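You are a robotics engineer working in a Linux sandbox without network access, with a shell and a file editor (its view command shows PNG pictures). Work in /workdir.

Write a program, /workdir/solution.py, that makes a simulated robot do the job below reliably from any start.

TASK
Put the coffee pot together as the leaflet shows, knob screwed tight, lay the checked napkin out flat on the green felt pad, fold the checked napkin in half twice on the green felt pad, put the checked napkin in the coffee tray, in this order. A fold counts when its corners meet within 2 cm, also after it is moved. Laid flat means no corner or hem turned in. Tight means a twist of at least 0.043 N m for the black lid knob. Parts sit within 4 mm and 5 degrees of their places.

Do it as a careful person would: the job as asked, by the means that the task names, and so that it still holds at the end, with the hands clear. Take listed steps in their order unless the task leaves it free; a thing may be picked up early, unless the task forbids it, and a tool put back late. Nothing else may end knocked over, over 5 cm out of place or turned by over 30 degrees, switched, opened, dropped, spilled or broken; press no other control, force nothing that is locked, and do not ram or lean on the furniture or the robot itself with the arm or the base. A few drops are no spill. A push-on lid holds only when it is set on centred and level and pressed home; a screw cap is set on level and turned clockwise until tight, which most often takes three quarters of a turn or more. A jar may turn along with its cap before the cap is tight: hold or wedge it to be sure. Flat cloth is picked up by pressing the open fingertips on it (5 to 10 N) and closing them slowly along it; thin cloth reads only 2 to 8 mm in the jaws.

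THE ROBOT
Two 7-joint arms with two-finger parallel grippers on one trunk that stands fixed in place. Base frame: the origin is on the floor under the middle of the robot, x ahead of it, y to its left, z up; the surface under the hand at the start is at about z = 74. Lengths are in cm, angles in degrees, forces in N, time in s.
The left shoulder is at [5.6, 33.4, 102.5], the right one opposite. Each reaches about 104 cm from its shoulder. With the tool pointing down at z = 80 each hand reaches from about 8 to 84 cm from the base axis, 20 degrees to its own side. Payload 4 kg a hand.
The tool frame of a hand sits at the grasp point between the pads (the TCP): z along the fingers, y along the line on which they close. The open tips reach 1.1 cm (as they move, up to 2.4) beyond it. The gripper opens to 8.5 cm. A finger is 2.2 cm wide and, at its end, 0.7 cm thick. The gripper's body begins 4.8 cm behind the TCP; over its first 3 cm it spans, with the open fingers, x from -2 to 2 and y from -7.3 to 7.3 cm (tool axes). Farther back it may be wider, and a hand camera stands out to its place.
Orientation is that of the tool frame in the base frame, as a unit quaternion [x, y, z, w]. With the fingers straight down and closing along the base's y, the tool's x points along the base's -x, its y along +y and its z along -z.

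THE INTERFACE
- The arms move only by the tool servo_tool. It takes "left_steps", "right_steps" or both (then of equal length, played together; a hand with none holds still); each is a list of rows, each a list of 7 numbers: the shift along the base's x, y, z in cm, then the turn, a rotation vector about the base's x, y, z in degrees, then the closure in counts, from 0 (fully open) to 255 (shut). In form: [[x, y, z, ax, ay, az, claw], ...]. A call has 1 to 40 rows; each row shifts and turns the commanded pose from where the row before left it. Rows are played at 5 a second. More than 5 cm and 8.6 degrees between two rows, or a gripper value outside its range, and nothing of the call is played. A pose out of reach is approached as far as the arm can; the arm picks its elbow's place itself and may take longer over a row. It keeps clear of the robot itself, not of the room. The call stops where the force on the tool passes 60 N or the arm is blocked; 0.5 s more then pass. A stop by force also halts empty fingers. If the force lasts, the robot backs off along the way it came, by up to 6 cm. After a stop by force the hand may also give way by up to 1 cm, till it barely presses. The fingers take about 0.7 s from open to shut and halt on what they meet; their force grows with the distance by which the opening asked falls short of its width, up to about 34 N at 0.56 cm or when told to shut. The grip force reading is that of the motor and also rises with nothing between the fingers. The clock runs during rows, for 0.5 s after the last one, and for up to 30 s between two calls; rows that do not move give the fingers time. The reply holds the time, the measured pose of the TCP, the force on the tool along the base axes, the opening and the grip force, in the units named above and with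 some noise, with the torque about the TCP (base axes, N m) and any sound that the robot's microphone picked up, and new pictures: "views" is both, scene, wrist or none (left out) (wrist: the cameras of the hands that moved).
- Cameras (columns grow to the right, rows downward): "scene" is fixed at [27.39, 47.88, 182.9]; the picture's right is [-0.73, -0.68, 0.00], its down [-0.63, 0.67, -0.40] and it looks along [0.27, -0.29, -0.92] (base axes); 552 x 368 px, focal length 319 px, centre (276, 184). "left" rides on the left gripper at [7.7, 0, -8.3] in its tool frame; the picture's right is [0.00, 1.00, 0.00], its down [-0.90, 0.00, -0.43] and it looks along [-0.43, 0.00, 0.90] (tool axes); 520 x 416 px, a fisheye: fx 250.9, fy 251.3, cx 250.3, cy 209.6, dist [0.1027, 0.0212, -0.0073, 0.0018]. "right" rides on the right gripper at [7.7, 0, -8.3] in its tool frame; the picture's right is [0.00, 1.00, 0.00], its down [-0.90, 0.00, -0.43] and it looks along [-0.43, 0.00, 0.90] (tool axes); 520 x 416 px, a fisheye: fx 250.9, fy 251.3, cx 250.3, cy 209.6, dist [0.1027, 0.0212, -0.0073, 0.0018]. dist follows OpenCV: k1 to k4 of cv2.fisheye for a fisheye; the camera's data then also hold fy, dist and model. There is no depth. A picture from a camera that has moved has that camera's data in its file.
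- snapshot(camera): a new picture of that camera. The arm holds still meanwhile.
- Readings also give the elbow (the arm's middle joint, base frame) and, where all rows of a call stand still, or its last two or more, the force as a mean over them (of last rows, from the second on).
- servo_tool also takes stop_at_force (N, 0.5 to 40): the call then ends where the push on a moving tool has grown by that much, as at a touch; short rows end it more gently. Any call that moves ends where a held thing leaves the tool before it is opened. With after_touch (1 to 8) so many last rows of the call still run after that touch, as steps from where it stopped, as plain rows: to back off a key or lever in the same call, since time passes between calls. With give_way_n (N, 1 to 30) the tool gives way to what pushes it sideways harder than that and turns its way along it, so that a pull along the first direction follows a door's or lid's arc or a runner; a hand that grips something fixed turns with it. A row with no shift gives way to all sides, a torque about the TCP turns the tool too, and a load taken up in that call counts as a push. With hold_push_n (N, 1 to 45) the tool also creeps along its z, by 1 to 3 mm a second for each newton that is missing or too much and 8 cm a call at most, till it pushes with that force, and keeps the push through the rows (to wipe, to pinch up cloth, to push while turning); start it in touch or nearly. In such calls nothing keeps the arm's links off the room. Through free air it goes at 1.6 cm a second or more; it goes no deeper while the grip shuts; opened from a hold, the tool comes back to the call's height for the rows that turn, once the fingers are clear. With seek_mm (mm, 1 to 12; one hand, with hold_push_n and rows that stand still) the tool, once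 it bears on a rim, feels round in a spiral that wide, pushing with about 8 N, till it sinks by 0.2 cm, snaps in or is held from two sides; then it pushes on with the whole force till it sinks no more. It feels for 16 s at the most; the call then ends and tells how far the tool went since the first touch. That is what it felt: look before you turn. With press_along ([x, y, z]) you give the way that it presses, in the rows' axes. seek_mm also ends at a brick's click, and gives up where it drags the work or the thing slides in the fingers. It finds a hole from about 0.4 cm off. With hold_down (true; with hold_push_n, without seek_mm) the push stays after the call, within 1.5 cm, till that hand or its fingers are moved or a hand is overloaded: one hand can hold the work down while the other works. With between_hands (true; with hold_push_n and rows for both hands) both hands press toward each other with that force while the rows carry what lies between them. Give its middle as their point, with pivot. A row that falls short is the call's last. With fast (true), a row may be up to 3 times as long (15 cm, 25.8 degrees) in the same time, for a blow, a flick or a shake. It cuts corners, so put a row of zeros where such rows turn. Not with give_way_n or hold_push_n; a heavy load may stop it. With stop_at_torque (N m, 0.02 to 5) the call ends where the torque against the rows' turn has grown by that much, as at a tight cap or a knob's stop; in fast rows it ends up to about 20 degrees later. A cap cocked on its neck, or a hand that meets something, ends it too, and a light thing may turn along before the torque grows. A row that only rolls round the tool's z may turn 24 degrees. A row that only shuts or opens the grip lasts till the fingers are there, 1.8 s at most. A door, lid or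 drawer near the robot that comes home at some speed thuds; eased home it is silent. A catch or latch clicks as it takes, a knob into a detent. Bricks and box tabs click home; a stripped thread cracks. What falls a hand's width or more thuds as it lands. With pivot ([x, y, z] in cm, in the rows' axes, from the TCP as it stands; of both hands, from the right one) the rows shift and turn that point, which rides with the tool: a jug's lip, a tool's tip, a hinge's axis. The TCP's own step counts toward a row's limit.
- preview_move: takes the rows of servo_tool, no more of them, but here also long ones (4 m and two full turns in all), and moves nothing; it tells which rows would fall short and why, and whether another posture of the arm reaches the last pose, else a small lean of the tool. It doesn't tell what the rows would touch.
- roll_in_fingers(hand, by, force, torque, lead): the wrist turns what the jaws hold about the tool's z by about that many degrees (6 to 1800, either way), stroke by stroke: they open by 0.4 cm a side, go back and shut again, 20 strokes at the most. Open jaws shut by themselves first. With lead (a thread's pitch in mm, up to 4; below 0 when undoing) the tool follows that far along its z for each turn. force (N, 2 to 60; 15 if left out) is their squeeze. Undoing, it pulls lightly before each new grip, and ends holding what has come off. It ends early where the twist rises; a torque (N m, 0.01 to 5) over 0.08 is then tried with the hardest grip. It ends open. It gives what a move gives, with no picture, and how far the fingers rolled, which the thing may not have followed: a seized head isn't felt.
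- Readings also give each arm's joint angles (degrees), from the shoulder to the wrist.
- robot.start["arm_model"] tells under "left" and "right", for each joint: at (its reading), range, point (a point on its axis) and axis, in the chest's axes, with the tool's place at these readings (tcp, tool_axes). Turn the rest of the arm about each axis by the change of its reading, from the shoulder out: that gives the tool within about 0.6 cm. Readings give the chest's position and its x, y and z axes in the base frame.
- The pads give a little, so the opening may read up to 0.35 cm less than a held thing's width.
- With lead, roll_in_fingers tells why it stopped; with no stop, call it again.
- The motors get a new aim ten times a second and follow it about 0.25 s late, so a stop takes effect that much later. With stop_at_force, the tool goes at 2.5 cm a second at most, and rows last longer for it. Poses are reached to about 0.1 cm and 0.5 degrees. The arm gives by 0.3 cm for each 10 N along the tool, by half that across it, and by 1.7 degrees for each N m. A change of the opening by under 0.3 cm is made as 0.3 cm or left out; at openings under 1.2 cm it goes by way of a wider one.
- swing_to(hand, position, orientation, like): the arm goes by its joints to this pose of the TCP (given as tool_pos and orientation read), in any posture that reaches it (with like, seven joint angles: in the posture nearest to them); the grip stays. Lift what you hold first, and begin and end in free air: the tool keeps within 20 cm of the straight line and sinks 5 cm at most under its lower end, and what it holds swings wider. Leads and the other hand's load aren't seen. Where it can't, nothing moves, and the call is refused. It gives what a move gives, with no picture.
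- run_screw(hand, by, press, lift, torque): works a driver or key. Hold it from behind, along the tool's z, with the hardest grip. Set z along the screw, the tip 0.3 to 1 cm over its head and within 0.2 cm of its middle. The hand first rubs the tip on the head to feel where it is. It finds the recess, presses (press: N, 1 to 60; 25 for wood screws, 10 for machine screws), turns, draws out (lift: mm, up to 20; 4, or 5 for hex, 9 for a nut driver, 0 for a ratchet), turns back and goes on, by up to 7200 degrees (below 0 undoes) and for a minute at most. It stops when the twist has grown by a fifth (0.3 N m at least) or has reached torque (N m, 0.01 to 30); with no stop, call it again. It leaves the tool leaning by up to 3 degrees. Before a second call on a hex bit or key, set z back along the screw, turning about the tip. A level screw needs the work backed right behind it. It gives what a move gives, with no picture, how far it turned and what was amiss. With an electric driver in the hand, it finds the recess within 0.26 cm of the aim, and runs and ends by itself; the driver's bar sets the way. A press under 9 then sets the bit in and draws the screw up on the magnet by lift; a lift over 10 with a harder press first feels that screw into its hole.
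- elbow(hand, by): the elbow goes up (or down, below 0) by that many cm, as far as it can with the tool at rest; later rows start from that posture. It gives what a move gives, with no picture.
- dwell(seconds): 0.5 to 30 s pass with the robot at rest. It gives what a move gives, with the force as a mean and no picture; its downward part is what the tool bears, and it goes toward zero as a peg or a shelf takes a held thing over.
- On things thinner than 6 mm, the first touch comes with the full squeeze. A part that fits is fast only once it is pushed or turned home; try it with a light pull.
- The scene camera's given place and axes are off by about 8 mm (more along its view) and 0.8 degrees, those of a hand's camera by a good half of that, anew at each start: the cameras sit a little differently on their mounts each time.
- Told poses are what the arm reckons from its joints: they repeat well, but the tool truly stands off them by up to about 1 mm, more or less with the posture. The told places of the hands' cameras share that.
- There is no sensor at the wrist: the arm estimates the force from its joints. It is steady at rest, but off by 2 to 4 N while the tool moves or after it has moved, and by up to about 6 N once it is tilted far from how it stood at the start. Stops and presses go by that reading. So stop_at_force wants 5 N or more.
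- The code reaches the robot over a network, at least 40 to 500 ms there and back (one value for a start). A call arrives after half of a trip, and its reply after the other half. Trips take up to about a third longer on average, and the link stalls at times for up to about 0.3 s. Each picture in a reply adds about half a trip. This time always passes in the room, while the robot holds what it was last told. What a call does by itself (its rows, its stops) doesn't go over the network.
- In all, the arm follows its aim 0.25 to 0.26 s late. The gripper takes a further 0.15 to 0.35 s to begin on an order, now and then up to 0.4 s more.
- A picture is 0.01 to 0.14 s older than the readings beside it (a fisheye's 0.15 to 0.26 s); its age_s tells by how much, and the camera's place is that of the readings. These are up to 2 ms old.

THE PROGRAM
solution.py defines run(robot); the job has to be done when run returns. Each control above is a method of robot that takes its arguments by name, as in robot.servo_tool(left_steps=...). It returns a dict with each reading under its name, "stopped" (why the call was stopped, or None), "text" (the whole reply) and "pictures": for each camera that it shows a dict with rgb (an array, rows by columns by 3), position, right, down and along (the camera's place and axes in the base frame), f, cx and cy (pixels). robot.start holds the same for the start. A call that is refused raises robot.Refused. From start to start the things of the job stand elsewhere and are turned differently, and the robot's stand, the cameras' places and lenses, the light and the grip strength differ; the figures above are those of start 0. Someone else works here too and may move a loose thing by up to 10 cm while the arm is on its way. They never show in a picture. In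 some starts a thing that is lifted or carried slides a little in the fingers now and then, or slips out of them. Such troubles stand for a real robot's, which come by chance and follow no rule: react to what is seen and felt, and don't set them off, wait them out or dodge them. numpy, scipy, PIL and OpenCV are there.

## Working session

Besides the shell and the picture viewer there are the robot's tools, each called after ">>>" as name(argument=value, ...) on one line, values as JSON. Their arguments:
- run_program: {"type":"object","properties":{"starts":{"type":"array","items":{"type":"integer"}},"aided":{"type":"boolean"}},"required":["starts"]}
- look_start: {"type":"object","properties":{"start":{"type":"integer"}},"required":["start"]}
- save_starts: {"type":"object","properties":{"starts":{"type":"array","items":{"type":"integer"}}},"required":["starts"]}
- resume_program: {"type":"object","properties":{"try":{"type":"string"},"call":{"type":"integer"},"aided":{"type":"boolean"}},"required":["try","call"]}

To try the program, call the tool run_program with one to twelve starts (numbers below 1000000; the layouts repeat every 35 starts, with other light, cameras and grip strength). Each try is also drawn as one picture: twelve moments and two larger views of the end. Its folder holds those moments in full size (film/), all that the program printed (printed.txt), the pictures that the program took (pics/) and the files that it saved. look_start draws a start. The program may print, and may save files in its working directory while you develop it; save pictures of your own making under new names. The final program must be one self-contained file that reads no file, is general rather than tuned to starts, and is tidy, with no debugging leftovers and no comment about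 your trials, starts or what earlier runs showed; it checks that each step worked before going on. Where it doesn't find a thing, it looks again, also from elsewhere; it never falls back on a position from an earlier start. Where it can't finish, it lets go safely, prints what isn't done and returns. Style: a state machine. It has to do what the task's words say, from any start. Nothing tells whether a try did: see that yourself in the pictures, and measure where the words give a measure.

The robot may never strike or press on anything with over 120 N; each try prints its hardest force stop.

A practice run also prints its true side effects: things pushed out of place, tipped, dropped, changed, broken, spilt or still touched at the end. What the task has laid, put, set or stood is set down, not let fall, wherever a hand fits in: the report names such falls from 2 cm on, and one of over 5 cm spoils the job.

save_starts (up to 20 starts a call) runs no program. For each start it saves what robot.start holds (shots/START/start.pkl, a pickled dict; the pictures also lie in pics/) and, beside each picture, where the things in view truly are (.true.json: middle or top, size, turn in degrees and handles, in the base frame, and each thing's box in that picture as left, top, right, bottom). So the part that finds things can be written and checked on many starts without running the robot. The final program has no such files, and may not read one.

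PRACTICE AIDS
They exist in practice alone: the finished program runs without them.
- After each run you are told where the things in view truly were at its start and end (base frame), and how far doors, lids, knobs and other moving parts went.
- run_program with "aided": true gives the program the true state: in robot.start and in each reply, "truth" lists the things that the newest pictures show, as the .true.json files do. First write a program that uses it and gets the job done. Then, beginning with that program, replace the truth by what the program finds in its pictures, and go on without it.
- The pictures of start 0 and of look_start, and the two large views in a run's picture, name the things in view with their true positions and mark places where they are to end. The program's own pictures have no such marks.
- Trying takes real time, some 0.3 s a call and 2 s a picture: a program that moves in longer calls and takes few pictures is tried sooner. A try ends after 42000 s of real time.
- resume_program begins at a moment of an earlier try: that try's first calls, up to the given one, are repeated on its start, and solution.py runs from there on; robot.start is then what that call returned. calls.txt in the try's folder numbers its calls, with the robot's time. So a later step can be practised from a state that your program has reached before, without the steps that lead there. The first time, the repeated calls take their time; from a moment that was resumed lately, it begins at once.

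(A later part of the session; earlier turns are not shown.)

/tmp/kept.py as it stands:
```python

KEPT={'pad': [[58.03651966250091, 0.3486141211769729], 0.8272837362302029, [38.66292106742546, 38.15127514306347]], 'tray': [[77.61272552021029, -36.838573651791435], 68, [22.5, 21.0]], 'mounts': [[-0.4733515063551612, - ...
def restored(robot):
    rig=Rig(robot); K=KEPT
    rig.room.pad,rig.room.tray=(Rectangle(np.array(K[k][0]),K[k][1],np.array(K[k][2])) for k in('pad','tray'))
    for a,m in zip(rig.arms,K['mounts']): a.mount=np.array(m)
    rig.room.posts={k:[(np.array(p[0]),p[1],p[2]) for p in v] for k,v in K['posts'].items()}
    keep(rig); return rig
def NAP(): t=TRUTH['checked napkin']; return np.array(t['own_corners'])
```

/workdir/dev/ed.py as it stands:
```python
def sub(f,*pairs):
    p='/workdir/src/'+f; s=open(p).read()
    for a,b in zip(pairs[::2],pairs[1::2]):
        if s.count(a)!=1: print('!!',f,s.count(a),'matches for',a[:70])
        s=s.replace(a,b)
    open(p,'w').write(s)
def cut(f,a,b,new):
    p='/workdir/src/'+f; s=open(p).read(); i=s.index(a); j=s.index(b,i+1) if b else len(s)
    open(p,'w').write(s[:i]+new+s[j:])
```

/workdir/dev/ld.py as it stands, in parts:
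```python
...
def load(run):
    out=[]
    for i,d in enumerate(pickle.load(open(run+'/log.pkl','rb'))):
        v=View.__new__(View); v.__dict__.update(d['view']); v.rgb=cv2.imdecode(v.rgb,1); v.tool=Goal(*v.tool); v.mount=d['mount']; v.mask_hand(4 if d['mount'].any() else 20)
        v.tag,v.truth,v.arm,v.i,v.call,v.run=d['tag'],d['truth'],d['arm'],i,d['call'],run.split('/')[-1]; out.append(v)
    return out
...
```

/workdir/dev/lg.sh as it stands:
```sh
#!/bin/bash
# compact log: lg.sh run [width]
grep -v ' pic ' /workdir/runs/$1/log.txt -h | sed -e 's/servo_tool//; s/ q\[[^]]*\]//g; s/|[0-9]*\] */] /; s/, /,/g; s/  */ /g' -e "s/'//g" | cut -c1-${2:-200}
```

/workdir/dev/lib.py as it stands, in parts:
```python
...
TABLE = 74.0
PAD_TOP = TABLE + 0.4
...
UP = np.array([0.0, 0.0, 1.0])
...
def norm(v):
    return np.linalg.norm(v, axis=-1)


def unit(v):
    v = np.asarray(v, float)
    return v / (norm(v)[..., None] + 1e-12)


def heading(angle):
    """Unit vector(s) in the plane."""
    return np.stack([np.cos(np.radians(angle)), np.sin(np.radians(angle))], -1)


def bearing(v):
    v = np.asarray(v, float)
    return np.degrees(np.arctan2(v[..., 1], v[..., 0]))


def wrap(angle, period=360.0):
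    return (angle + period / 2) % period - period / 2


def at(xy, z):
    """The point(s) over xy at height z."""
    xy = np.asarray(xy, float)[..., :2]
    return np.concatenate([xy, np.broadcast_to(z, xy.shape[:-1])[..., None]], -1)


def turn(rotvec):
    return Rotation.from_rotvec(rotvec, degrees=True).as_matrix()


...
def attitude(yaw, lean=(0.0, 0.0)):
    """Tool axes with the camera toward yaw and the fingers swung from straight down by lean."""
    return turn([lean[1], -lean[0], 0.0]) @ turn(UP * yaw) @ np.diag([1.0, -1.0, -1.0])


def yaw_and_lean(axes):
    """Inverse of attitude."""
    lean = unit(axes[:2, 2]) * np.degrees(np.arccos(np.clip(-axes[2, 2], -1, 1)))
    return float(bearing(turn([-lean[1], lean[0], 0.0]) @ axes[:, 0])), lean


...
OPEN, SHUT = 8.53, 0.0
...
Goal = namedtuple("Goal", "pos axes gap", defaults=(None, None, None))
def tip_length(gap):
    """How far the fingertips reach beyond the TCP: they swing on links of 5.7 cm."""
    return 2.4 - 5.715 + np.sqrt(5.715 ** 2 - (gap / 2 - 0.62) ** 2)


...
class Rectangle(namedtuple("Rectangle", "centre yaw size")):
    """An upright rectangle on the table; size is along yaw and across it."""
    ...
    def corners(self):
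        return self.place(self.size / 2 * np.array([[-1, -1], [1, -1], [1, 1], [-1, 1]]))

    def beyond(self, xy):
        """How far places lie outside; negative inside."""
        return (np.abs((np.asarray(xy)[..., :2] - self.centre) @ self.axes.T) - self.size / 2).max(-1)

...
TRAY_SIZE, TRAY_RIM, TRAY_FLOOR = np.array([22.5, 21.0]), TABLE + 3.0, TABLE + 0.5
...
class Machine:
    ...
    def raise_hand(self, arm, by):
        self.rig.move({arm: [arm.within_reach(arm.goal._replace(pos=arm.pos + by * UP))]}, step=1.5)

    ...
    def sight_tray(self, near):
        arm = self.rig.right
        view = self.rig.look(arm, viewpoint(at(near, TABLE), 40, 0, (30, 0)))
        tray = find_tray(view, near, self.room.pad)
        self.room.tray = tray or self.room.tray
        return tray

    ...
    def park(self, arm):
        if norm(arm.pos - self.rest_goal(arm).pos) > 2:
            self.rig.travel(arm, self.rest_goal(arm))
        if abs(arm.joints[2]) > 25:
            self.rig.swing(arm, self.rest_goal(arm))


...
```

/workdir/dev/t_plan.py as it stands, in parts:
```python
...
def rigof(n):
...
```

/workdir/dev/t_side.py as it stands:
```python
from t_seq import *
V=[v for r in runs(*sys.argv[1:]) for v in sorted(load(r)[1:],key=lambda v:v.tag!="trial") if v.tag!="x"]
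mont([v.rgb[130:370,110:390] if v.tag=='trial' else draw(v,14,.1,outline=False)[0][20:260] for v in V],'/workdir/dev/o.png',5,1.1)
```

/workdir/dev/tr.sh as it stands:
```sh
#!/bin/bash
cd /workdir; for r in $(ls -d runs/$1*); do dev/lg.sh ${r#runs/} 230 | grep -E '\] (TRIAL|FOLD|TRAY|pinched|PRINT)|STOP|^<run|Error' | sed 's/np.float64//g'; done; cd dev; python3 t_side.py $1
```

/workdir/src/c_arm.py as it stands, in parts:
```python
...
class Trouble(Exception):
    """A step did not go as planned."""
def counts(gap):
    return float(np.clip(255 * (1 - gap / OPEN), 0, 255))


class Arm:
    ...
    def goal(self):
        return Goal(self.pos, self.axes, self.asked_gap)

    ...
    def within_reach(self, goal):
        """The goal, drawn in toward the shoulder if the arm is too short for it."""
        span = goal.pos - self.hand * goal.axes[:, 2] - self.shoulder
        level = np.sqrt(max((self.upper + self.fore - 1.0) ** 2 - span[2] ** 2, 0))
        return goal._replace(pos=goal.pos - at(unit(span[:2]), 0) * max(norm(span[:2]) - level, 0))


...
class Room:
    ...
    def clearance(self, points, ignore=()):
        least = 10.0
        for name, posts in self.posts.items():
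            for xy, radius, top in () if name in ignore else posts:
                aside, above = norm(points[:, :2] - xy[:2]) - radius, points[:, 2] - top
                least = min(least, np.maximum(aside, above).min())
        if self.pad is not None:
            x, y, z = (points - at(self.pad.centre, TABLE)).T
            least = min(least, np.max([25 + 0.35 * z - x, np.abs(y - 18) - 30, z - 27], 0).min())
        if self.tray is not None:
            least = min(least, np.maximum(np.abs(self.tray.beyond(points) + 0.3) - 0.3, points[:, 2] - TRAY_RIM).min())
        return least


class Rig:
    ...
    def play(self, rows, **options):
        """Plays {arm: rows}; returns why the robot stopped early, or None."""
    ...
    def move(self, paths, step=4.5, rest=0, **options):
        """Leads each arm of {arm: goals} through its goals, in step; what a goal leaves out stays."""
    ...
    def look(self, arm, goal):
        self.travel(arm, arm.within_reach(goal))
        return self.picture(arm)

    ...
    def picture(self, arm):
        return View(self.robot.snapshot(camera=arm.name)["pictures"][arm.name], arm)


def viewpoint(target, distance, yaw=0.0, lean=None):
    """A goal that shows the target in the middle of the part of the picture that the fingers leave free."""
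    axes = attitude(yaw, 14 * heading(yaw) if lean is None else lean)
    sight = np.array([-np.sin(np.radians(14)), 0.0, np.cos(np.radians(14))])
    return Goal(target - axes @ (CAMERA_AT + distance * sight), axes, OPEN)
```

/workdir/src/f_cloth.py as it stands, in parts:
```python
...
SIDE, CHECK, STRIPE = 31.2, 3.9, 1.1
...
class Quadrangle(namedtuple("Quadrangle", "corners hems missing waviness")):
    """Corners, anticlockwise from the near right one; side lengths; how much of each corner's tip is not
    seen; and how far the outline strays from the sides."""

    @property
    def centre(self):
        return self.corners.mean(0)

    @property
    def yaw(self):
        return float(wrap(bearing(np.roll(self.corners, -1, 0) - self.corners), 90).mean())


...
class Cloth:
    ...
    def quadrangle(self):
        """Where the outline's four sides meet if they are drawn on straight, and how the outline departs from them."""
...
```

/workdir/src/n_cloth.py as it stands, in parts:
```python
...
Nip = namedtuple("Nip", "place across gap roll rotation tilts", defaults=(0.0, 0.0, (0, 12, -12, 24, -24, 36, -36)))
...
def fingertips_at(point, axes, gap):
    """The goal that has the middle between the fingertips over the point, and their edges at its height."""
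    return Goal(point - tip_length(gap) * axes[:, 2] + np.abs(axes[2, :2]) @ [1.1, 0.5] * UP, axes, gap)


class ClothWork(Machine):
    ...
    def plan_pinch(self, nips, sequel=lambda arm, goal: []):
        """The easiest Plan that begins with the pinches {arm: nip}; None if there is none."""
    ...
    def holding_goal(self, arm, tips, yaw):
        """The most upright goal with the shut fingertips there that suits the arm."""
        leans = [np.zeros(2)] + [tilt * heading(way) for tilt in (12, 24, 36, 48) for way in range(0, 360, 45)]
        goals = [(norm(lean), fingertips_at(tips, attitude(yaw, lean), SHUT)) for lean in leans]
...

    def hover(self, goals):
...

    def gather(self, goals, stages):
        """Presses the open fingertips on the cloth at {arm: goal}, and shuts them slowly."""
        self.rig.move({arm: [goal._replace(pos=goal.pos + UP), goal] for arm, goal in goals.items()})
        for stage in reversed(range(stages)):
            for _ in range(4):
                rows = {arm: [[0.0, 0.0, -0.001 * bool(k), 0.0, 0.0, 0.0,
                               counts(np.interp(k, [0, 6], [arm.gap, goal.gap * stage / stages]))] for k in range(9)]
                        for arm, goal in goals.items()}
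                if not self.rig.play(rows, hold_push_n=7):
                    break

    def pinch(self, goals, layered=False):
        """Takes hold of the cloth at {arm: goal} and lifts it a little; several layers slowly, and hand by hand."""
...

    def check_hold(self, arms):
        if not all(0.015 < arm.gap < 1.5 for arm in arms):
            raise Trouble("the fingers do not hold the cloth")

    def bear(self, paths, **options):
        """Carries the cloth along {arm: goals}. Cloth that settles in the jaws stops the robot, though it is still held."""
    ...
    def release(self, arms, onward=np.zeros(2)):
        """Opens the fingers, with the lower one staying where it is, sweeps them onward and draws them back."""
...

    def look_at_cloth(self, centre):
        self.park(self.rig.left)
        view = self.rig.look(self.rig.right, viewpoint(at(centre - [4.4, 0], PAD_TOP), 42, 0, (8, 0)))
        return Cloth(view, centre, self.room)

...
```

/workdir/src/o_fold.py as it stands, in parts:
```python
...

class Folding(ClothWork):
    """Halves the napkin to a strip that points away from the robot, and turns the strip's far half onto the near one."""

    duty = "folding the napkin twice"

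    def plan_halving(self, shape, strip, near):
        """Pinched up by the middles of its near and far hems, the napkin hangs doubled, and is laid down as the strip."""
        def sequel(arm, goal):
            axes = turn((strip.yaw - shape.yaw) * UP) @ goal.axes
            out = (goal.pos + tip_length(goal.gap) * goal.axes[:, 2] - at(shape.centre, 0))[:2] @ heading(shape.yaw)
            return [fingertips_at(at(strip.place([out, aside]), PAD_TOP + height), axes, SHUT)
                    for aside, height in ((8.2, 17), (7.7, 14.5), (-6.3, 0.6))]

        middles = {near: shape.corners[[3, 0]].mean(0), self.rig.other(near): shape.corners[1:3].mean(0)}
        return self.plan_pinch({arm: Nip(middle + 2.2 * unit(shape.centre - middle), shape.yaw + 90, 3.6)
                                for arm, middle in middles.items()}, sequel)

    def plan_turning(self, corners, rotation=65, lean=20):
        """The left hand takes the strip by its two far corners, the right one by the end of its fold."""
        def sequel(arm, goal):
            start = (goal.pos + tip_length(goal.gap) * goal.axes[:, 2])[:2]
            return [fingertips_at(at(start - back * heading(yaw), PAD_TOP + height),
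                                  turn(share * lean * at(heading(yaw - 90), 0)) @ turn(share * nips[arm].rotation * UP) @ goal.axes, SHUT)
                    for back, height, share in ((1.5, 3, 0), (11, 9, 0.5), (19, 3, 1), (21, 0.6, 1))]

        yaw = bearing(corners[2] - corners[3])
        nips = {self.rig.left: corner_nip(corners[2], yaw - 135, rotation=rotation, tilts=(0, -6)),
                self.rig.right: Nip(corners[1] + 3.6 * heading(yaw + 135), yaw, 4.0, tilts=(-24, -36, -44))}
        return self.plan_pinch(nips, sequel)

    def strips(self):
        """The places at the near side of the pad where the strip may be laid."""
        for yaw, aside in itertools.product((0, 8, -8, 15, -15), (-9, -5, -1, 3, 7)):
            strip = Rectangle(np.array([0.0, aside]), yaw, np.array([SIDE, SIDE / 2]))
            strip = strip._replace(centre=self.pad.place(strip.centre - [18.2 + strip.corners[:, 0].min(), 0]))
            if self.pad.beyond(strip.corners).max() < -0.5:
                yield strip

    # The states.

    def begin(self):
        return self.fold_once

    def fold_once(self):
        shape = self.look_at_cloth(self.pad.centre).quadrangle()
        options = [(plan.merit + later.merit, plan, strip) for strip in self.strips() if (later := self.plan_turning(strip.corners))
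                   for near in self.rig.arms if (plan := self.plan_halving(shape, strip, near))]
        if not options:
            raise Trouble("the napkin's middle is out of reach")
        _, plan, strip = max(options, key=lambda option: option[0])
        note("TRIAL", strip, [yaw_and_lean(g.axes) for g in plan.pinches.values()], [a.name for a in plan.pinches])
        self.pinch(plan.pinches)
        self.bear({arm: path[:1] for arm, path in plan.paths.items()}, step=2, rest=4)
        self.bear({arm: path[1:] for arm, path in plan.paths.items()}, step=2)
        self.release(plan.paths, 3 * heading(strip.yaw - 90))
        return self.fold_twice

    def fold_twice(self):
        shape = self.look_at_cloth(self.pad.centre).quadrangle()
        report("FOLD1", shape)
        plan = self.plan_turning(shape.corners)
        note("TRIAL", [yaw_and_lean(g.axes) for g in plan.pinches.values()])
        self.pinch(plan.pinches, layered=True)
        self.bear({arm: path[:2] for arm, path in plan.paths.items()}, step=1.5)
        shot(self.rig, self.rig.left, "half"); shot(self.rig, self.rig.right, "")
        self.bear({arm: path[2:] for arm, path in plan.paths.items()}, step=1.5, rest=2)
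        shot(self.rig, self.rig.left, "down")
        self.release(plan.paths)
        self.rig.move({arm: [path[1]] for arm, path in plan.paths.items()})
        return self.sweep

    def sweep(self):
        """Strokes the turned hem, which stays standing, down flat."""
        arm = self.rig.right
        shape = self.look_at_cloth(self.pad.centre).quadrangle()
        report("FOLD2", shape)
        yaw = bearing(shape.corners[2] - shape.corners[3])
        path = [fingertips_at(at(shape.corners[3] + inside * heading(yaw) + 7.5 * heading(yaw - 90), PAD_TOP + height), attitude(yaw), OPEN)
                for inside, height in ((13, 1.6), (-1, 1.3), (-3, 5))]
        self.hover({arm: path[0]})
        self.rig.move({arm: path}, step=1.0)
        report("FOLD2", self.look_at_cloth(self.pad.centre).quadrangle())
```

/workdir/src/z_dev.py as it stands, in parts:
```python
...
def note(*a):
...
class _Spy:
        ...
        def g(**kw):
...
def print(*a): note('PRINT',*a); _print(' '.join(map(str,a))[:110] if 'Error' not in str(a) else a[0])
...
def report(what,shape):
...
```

>>> resume_program(try="042_start3", call=133, aided=true)

```text
start 3: the program ran to its end; ended at 499 s after 40 calls; force stops 0; side effects: none; picture: runs/049_start3/film.png
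truly, at the start (base frame, cm): blue enamel pot middle [65.5, 25.6, 80.0], turned 5.0 degrees; filter chamber middle [74.2, 49.6, 78.0], turned -169.0 degrees; coffee tamper middle [51.0, 38.2, 76.7], turned -113.0 degrees; water sieve middle [55.7, 50.9, 74.9], turned -74.0 degrees; enamel lid middle [47.4, 23.9, 75.5], turned 102.0 degrees; black lid knob middle [43.2, 39.4, 75.1], turned 148.0 degrees; checked napkin middle [47.8, -29.4, 75.9], its own corners [[45.2, -19.9, 74.1], [38.5, -26.3, 74.2], [52.6, -30.5, 77.5], [50.9, -24.6, 74.7]], 19% lying open; green felt pad top [58.0, 0.3, 74.4], turned -90.0 degrees; coffee tray top [77.7, -37.0, 74.5], turned -113.0 degrees; coffee tray middle [77.7, -37.0, 75.5], turned -113.0 degrees
truly, at the end (base frame, cm): blue enamel pot middle [65.5, 25.6, 80.0], turned 5.0 degrees; filter chamber middle [74.2, 49.6, 78.0], turned -169.0 degrees; coffee tamper middle [51.0, 38.2, 76.7], turned -113.0 degrees; water sieve middle [55.7, 50.9, 74.9], turned -74.0 degrees; enamel lid middle [47.4, 23.9, 75.5], turned 102.0 degrees; black lid knob middle [43.2, 39.4, 75.1], turned 148.0 degrees; checked napkin middle [78.2, -40.2, 75.1], its own corners [[74.0, -30.2, 74.7], [73.7, -30.8, 74.6], [76.7, -30.8, 74.8], [74.6, -30.4, 74.8]], 25% lying open; green felt pad top [58.0, 0.3, 74.4], turned -90.0 degrees; coffee tray top [77.7, -37.0, 74.5], turned -113.0 degrees; coffee tray middle [77.7, -37.0, 75.5], turned -113.0 degrees
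```

```bash
cd /workdir && dev/tr.sh 049 2>&1 | grep -v 'thing left'| cut -c1-200 | head -20
```

```text
[405] TRIAL [(82.31498811028642,array([0.,0.])),(82.31498811028642,array([ 4.81417012,35.67665576]))]
[416] TRIAL set 5.32 5.32 [[-15.9 2. 0.4] [-14.6 2.3 0.1] [ 15.6 1.7 0.1] [ 15.8 2.3 0.2]]
[424] TRIAL 1.68 1.68 [[-14.1 2.4 0.3] [-12.9 2.9 0.1] [ 14. 1.8 0.1] [ 14.1 2.4 0.2]]
[429] TRIAL 0.36 0.24 [[-14. 1.4 0.2] [-13.3 1.6 0.2] [ 13.9 1.6 0.1] [ 14.1 2. 0.1]]
[431] TRIAL lift 0.36 0.20 [[-13.9 0.8 0.3] [-13.2 1. 0.3] [ 13.8 1.3 0.1] [ 13.6 1.8 0.1]]
[435] TRIAL hang 0.36 0.20 [[-2.1 -0.2 1.7] [-1.6 -0.7 2.6] [ 1.4 0.3 1.7] [ 1.4 0.6 2. ]]
[452] FOLD2 gaps 2.94 hems [14.91 14.6 16.31 15.96] miss [0.25 0.23 0.12 0.57] 0.48 [[49.9 8.7 74.5] [52.6 8.1 74.5] [52.2 8.2 74.8] [49.8 9. 74.5]]
[474] pinched [0.15]
[474] TRIAL -42.96 -67.00 180.00 [[ 63.08 -3.55] [ 71.86 -11.73] [ 63.94 -4.62] [ 81.32 -45.58]]
[479] TRIAL tow [8.48,0.15] 2.91 [[59.8 2.3 74.5] [62.4 1. 74.5] [62.3 1.4 74.6] [60.1 2.2 74.5]]
[483] TRIAL tow [8.48,0.15] 2.98 [[ 68.4 -11.5 74.5] [ 70.7 -13.4 74.5] [ 70.7 -12.9 74.6] [ 68.8 -11.6 74.5]]
[487] TRIAL tow [8.48,0.15] 3.01 [[ 74. -30.4 74.8] [ 73.7 -31. 74.6] [ 76.7 -30.8 74.8] [ 74.5 -30.5 74.9]]
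[499] TRIAL tray 3.01 [[ 74. -30.2 74.7] [ 73.7 -30.8 74.6] [ 76.7 -30.8 74.8] [ 74.6 -30.4 74.8]]
```

View /workdir/dev/o.png

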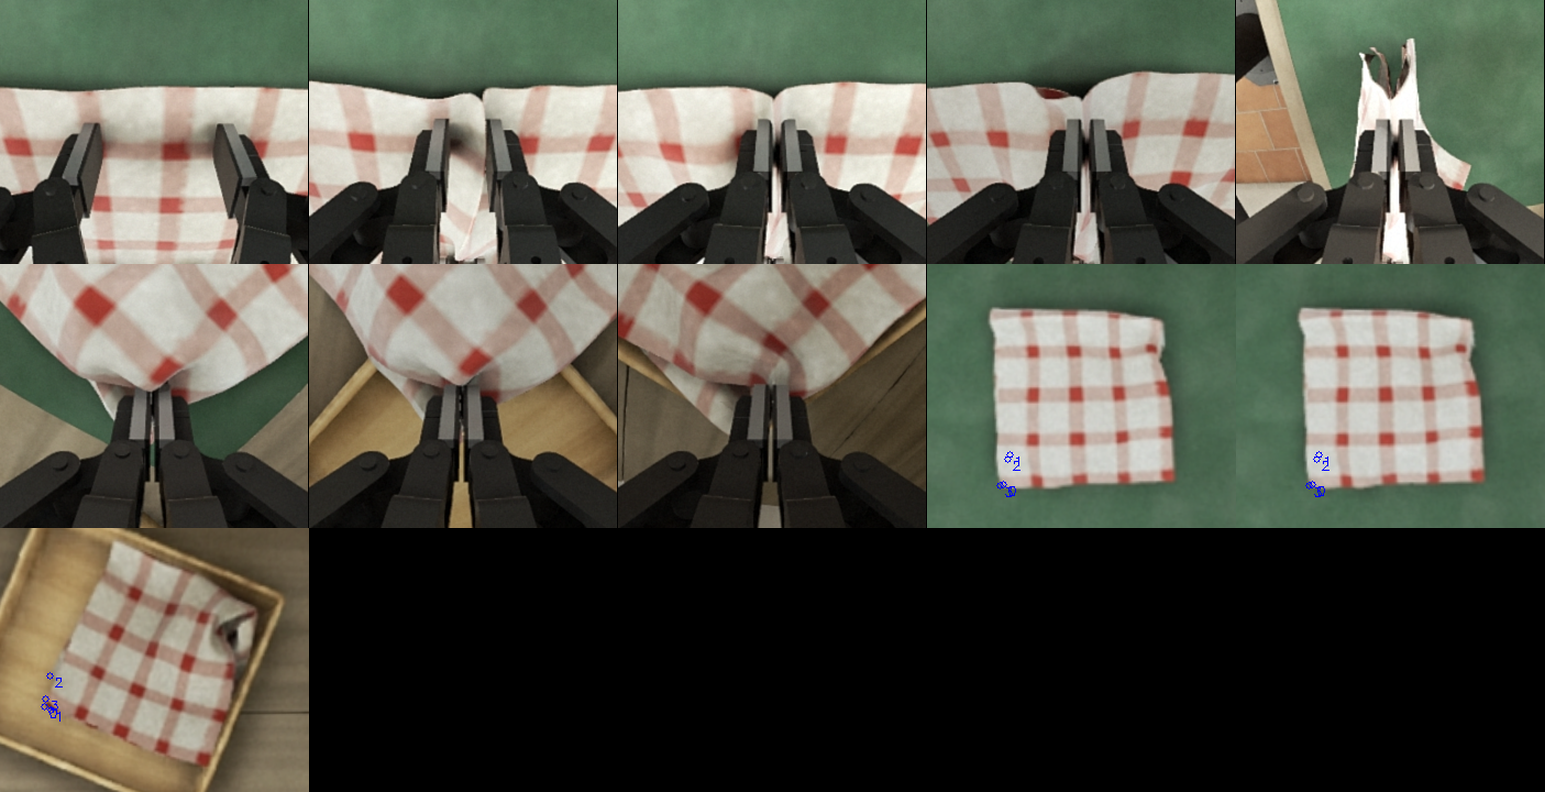

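```bash
cd /workdir/dev && cat > t_mv.py <<'E'
from t_plan import *
for r in sorted(glob.glob('/workdir/runs/0[012]*')):
    try: D=pickle.load(open(r+'/log.pkl','rb'))
    except Exception: continue
    if not D or 'truth' not in D[0] or 'tag' not in D[0] or 'call' not in D[0]: continue
    last={}; out=[]
    for d in D:
        for k in('coffee tray','blue enamel pot','green felt pad','leaflet','checked napkin'):
            t=d['truth'].get(k) if isinstance(d['truth'],dict) else None
            if not t or (k=='checked napkin' and 'seen' in last): continue
            p=np.array(t.get('centre',t.get('top'))[:2])
            if k in last and norm(p-last[k])>2: out.append((k[-6:],d['call'],round(float(norm(p-last[k])),1)))
            last[k]=p
        if 'cloth' in str(d['tag']): last['seen']=1
    if out: print(r[14:],out[:3])
for n in range(20):
    r=rigof(n).room; print(n,r.pad.centre,(r.tray.centre-r.pad.centre).round(),round(wrap(r.tray.yaw,90)),end='; ')
E
python3 t_mv.py
```

```text
020_start13 [('el pot', 132, 17.8)]
021_start4 [('el pot', 33, 5.1)]
0 [58.  15.3] [ 27. -31.] -22; 1 [58.  15.3] [ 25. -31.] 4; 2 [63.  10.3] [ 19. -34.] 25; 3 [58.   0.3] [ 20. -37.] -23; 4 [58.   0.3] [ 22. -31.] 36; 5 [63.   5.3] [ 27. -34.] 22; 6 [58.   5.3] [ 24. -33.] 31; 7 [58.  15.3] [ 17. -33.] 3; 8 [58.  -4.7] [ 30. -24.] -28; 9 [58.   5.3] [ 19. -32.] -2; 10 [63.  10.3] [ 19. -34.] 18; 11 [58.  -4.7] [ 31. -30.] 33; 12 [58.   5.3] [ 28. -31.] -3; 13 [58.  15.3] [ 16. -36.] -3; 14 [58.  -4.7] [ 21. -35.] -9; 15 [58.   5.3] [ 31. -25.] -9; 16 [58.   5.3] [ 27. -34.] -5; 17 [58.   5.3] [ 17. -37.] 6; 18 [58.  15.3] [ 25. -35.] -25; 19 [58.  10.3] [ 25. -32.] 28; 
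```

```bash
cd /workdir/dev && cat > /tmp/e.py <<'E'
import sys; sys.path.insert(0,'/workdir/dev')
from ed import *
cut('n_cloth.py','    def gather(self','    def check_hold','''    def pinch(self, goals, stages=1):
        """Presses the open fingertips on the cloth at {arm: goal}, shuts them slowly and lifts a little."""
        self.hover(goals)
        self.rig.move({arm: [goal._replace(pos=goal.pos + UP), goal] for arm, goal in goals.items()})
        for stage in reversed(range(stages)):
            self.slide_fingers({arm: goal.gap * stage / stages for arm, goal in goals.items()}, 7)
        for _ in range(3):
            if not self.rig.move({arm: [Goal(goal.pos + 3 * UP)] for arm, goal in goals.items()}, step=1.5):
                break
        note("pinched", [arm.gap for arm in goals])
        self.check_hold(goals)

    def slide_fingers(self, gaps, push):
        """Brings the fingers to {arm: gap} while they press on the cloth."""
        for _ in range(4):
            rows = {arm: [[0.0, 0.0, -0.001 * bool(k), 0.0, 0.0, 0.0, counts(np.interp(k, [0, 6], [arm.gap, gap]))]
                          for k in range(9)] for arm, gap in gaps.items()}
            if not self.rig.play(rows, hold_push_n=push):
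                break

''')
sub('c_arm.py','''        if self.tray is not None:
''','''        if self.tray is not None and "tray" not in ignore:
''')
open('/workdir/src/o_fold.py','w').write('''

class Folding(ClothWork):
    """Halves the napkin twice: pinched up along its middle it hangs doubled, and is laid down so.

    The folds come to lie on the right and on the far side, so that the corner where they meet points to the tray.
    """

    duty = "folding the napkin twice"

    def plan_halving(self, middles, fold, way):
        """Lifts the napkin by the middles {arm: place} of two sides, and lays it along the bearing way up to the place fold."""
        def sequel(arm, goal):
            end = fold + swing[:2, :2] @ (nips[arm].place - centre)
            return [arm.within_reach(Goal(goal.pos + 12 * UP, goal.axes, SHUT))] + [
                fingertips_at(at(end - back * heading(way), PAD_TOP + height), swing @ goal.axes, SHUT)
                for back, height in ((24, 16.5), (23.5, 15), (14.5, 11.7), (2.5, 0.6))]

        centre = np.mean(list(middles.values()), 0)
        across = way - wrap(way + 90 - bearing(np.subtract(*middles.values())), 180)
        swing = turn((way - across) * UP)
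        nips = {arm: Nip(middle + 2.7 * unit(centre - middle), across, 5.3) for arm, middle in middles.items()}
        hanging = fold - 24 * heading(way) + np.linspace(-0.5, 0.5, 15)[:, None] * (swing[:2, :2] @ np.subtract(*middles.values()))
        return self.plan_pinch(nips, sequel) if self.room.clearance(at(hanging, PAD_TOP + 5)) > 3 else None

    def halve(self, middles, layings):
        """Carries out the easiest of the layings (fold, way), with either hand at either middle."""
        options = [(plan, way) for fold, way in layings for arms in itertools.permutations(self.rig.arms)
                   if (plan := self.plan_halving(dict(zip(arms, middles)), fold, way))]
        if not options:
            raise Trouble("the napkin's middle is out of reach")
        plan, way = max(options, key=lambda option: option[0].merit)
        note("PLAN", way, plan.merit, [(a.name, np.r_[yaw_and_lean(g.axes)].round()) for a, g in plan.pinches.items()])
        self.pinch(plan.pinches, 3)
        self.bear({arm: path[:2] for arm, path in plan.paths.items()}, step=1.5, rest=4)
        shot(self.rig, self.rig.left, "hang")
        self.bear({arm: path[2:] for arm, path in plan.paths.items()}, step=1.5)
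        shot(self.rig, self.rig.left, "down")
        self.release(plan.paths, 3 * heading(way))

    def strips(self):
        """The places on the pad where the halved napkin may be laid."""
        for yaw, ahead, aside in itertools.product((0, 8, -8, 16, -16), (-2.5, -0.5), (-9, -6.5, -4)):
            strip = Rectangle(self.pad.place([ahead, aside]), yaw, np.array([SIDE, SIDE / 2]))
            if self.pad.beyond(strip.corners).max() < -0.4:
                yield strip

    # The states.

    def begin(self):
        return self.fold_once

    def fold_once(self):
        shape = self.look_at_cloth(self.pad.centre).quadrangle()
        report("FLAT", shape)
        self.halve(shape.middles[[3, 1]], [(strip.place([0, -SIDE / 4]), strip.yaw - 90) for strip in self.strips()])
        return self.fold_twice

    def fold_twice(self):
        shape = self.look_at_cloth(self.pad.place([-1, -6])).quadrangle()
        report("FOLD1", shape)
        self.halve(shape.middles[[2, 0]], [(self.pad.place([8, -6]), 0)])
        return self.check

    def check(self):
        report("FOLD2", self.look_at_cloth(self.pad.place([0, -6]), 28).quadrangle())


class Stowing(ClothWork):
    """Tows the folded napkin by the corner where its folds meet: over the table, over the rim and into the tray."""

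    duty = "putting the napkin in the tray"

    def __init__(self, rig):
        super().__init__(rig)
        self.arm = rig.right

    def tow_path(self, goal, outward, final):
        """Goals from this one, with the held corner pointing outward, to the tray's corner at the bearing final."""
        tray, start = self.room.tray, (goal.pos + tip_length(goal.gap) * goal.axes[:, 2])[:2]
        end = tray.centre + 8.8 * heading(final)
        yaw, lean = yaw_and_lean(goal.axes)
        last_lean = yaw_and_lean(self.holding_goal(self.arm, at(end, TRAY_FLOOR + 0.6), yaw + final - outward).axes)[1]
        controls = np.array([start, start + 8 * heading(outward), tray.centre - 25 * heading(final), end])
        tail, path = start - 9 * heading(outward), []
        for share in np.linspace(0, 1, 17)[1:]:
            place = np.array([1, 3, 3, 1]) * share ** np.arange(4) * (1 - share) ** np.arange(3, -1, -1) @ controls
            tail = place - 9 * unit(place - tail)
            axes = attitude(yaw + bearing(place - tail) - outward, lean + share * (last_lean - lean))
            path.append(fingertips_at(at(place, TABLE + np.interp(tray.beyond(place), [6, 14], [5.5, 3])), axes, SHUT))
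        return path + [fingertips_at(at(end, TRAY_FLOOR + 0.6), axes, SHUT)]

    # The states.

    def begin(self):
        return self.tow

    def tow(self):
        arm = self.arm
        self.sight_tray(self.room.tray.centre)
        shape = self.look_at_cloth(self.pad.place([0, -6]), 28).quadrangle()
        outward, tray = shape.yaw - 45, self.room.tray
        final = wrap(tray.yaw + 45 + 42, 90) - 42
        nip = Nip(shape.corners[1] - 3 * heading(outward), outward + 90, 3.6, rotation=final - outward, tilts=(0, 12, 24))
        plan = self.plan_pinch({arm: nip}, lambda arm, goal: self.tow_path(goal, outward, final))
        if not plan:
            raise Trouble("the tray is out of reach")
        note("PLAN", final, plan.merit, [np.r_[yaw_and_lean(g.axes)].round() for g in (plan.pinches[arm], plan.paths[arm][-1])])
        self.pinch(plan.pinches, 2)
        self.bear({arm: plan.paths[arm][:-1]}, step=1.5)
        shot(self.rig, arm, "towed")
        self.rig.look(self.rig.left, viewpoint(at(tray.centre, TABLE), 60, -60, 42 * heading(-60)))
        self.bear({arm: plan.paths[arm][-1:]}, step=1)
        self.release([arm])
        return self.check

    def check(self):
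        self.raise_hand(self.arm, 8)
        self.park(self.rig.left)
        self.sight_tray(self.room.tray.centre)
        c = NAP(); note("TRAY", norm(c[:, None] - c).max(), c)
''')
sub('n_cloth.py','def look_at_cloth(self, centre):','def look_at_cloth(self, centre, distance=42):','centre - [4.4, 0], PAD_TOP), 42,','centre - [0.1 * distance, 0], PAD_TOP), distance,')
sub('f_cloth.py','''    @property
    def yaw(self):''','''    @property
    def middles(self):
        return (self.corners + np.roll(self.corners, -1, 0)) / 2

    @property
    def yaw(self):''')
open('/workdir/src/z_dev.py','a').write('''def NAP(): return np.array(TRUTH.get('checked napkin',{}).get('own_corners',np.zeros((4,3))))
def shot(rig,arm,what):
    rig.tag='trial'; rig.picture(arm); rig.tag=None; c=NAP(); note('TRIAL',what,[a.gap for a in rig.arms],c)
''')
E
python3 /tmp/e.py; sed -i '/^def NAP/d' res.sh; ./mk.sh; cat > t_p2.py <<'E'
from t_plan import *
import time,builtins
class Done(Exception): pass
def nt(*a):
    if a[0]=='PLAN': print('  ',round(a[1]),round(a[2],1),str(a[3]).replace('array','').replace(' ','').replace('.,',',').replace("'",''),end=''); raise Done
builtins.note=nt
for n in range(20):
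    rig=rigof(n); p=rig.room.pad.centre; print('\n',n,p,end=''); t=time.time()
    for cls,f,c,size in((Folding,'fold_once',[0,-.7],[31.2,31.2]),(Folding,'fold_twice',[-1,-6],[31.2,15.6]),(Stowing,'tow',[0,-6],[15.6,15.6])):
        if n>8 and cls is Folding: continue
        M=cls(rig); q=Quadrangle(Rectangle(p+c,0,np.array(size)).corners,0,0,0)
        M.look_at_cloth=lambda *a:type('C',(),dict(quadrangle=lambda s:q))(); M.sight_tray=lambda *a:1; builtins.report=lambda *a:0
        try: getattr(M,f)()
        except Done: pass
        except Trouble as e: print(' FAIL',f,end='')
    print(' t',round(time.time()-t),end='')
E
python3 t_p2.py
```

```text
1718 solution.py

 0 [58.  15.3]   -74 -1.2 [(right,([0,24,0.])),(left,([0,24,0.]))]   0 4.3 [(left,([90,0,-24.])),(right,([-90,-0,12.]))]   -67 4.7 [([-45,0,0.]),([-59,34,-34.])] t 19
 1 [58.  15.3]   -74 -1.2 [(right,([0,24,0.])),(left,([0,24,0.]))]   0 4.3 [(left,([90,0,-12.])),(right,([-90,-0,24.]))]   -41 5.0 [([-45,0,0.]),([-42,24,0.])] t 16
 2 [63.  10.3]   -82 -0.6 [(right,([-0,36,0.])),(left,([0,24,0.]))]   0 4.3 [(left,([90,0,-24.])),(right,([-90,-0,12.]))]   -20 5.2 [([-45,0,0.]),([-32,24,0.])] t 20
 3 [58.   0.3]   -90 3.0 [(left,([-0,36,0.])),(right,([0,24,0.]))]   0 4.3 [(left,([90,0,-24.])),(right,([-90,-0,12.]))]   -68 5.2 [([-45,0,0.]),([-66,8,-8.])] t 20
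 4 [58.   0.3]   -90 3.0 [(left,([-0,36,0.])),(right,([0,24,0.]))]   0 4.3 [(left,([90,0,-24.])),(right,([-90,-0,12.]))]   -9 5.4 [([-45,0,0.]),([-22,24,0.])] t 20
 5 [63.   5.3]   -90 0.2 [(left,([-0,36,0.])),(right,([-0,36,0.]))]   0 4.3 [(left,([90,0,-24.])),(right,([-90,-0,12.]))]   -23 4.6 [([-45,0,0.]),([-30,36,0.])] t 19
 6 [58.   5.3]   -90 1.6 [(left,([0,24,0.])),(right,([0,24,0.]))]   0 4.3 [(left,([90,0,-24.])),(right,([-90,-0,12.]))]   -14 5.4 [([-45,0,0.]),([-25,24,0.])] t 22
 7 [58.  15.3]   -74 -1.2 [(right,([0,24,0.])),(left,([0,24,0.]))]   0 4.3 [(left,([90,0,-24.])),(right,([-90,-0,12.]))]   -42 5.2 [([-45,0,0.]),([-48,12,0.])] t 16
 8 [58.  -4.7]   -98 3.0 [(left,([-0,36,0.])),(right,([0,24,0.]))]   0 4.3 [(left,([90,0,-12.])),(right,([-90,-0,24.]))]   -73 4.5 [([135,0,0.]),([122,25,-25.])] t 22
 9 [58.   5.3]   -47 5.2 [([-45,0,0.]),([-50,12,0.])] t 0
 10 [63.  10.3]   -27 5.2 [([-45,0,0.]),([-37,24,0.])] t 0
 11 [58.  -4.7]   -12 5.1 [([-45,0,0.]),([-19,36,0.])] t 0
 12 [58.   5.3]   -48 4.7 [([-45,0,0.]),([-46,24,0.])] t 0
 13 [58.  15.3]   -48 5.1 [([-45,0,0.]),([-54,12,0.])] t 0
 14 [58.  -4.7]   -54 5.4 [([-45,0,0.]),([-55,17,-17.])] t 0
 15 [58.   5.3]   -54 4.5 [([-45,0,0.]),([-46,36,0.])] t 0
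 16 [58.   5.3]   -50 5.2 [([-45,0,0.]),([-49,25,-25.])] t 0
 17 [58.   5.3]   -39 5.2 [([-45,0,0.]),([-48,12,0.])] t 0
 18 [58.  15.3]   -70 4.7 [([-45,0,0.]),([-64,17,-17.])] t 0
 19 [58.  10.3]   -17 5.4 [([-45,0,0.]),([-26,36,0.])] t 0
```

```bash
cd /workdir; ls; ls src dev; wc -l src/*; cat dev/mk.sh; cat dev/x_cloth.py; cat dev/res.sh
```

```text
__pycache__
dev
pics
runs
shots
solution.py
src
start0
dev:
base0.py
cam0.py
cs.sh
e1.py
e10.py
e11.py
e12.py
e13.py
e2.py
e3.py
e4.py
e5.py
e6.py
e7.py
e8.py
e9.py
ed.py
kin.py
ld.py
lg.sh
lib.py
mk.sh
mont.py
mounts.pkl
o.png
orth.py
res.sh
show.sh
t_cal.py
t_close.py
t_corner.py
t_heap.py
t_held.py
t_leaf.py
t_mv.py
t_one.py
t_p2.py
t_p3.py
t_parts.py
t_pat.py
t_pinch.py
t_plan.py
t_quad.py
t_sag.py
t_seq.py
t_side.py
t_tray.py
tr.sh
x1.py
x2.py
x3.py
x4.py
x5.py
x6.py
x7.py
x8.py
x9.py
x_cloth.py
xb.py

src:
a_geom.py
b_view.py
c_arm.py
d_table.py
e_parts.py
f_cloth.py
m_job.py
n_cloth.py
o_fold.py
y_run.py
z_dev.py
   70 src/a_geom.py
  149 src/b_view.py
  223 src/c_arm.py
   95 src/d_table.py
  130 src/e_parts.py
  129 src/f_cloth.py
  438 src/m_job.py
  291 src/n_cloth.py
  121 src/o_fold.py
    8 src/y_run.py
   64 src/z_dev.py
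 1718 total
#!/bin/bash
# usage: mk.sh [experiment files]  -> dev build of solution.py
cd /workdir; cat $(ls src/[a-y]_*.py) "$@" src/z_dev.py > solution.py; cat $(ls src/[a-y]_*.py) > dev/lib.py; python3 -m py_compile solution.py && wc -l solution.py


def fake_pot(rig):
    t=TRUTH['blue enamel pot']; c=np.array(t['centre'][:2])
    rig.room.posts['pot']=[(c,5.5,86.),(c,4.6,94),(c,1.5,97)]+[(c+o*heading(t['yaw']),1.5,86.) for o in(-8.7,-6.5,6.5,8.7)]
def run(robot):
    rig=Rig(robot); Bearings(rig).run(); fake_pot(rig); keep(rig)
    Spreading.patience=10
    print('spread',Spreading(rig).run())
#!/bin/bash
# res.sh RUN file... : dev build for resume_program from RUN
r=$1; shift
{ echo; echo -n "KEPT="; grep -h KEEP /workdir/runs/$r/log.txt | tail -1 | sed 's/.*KEEP //'; cat <<'P'
def restored(robot):
    rig=Rig(robot); K=KEPT
    rig.room.pad,rig.room.tray=(Rectangle(np.array(K[k][0]),K[k][1],np.array(K[k][2])) for k in('pad','tray'))
    for a,m in zip(rig.arms,K['mounts']): a.mount=np.array(m)
    rig.room.posts={k:[(np.array(p[0]),p[1],p[2]) for p in v] for k,v in K['posts'].items()}
    keep(rig); return rig
P
} > /tmp/kept.py; /workdir/dev/mk.sh /tmp/kept.py "$@"
```

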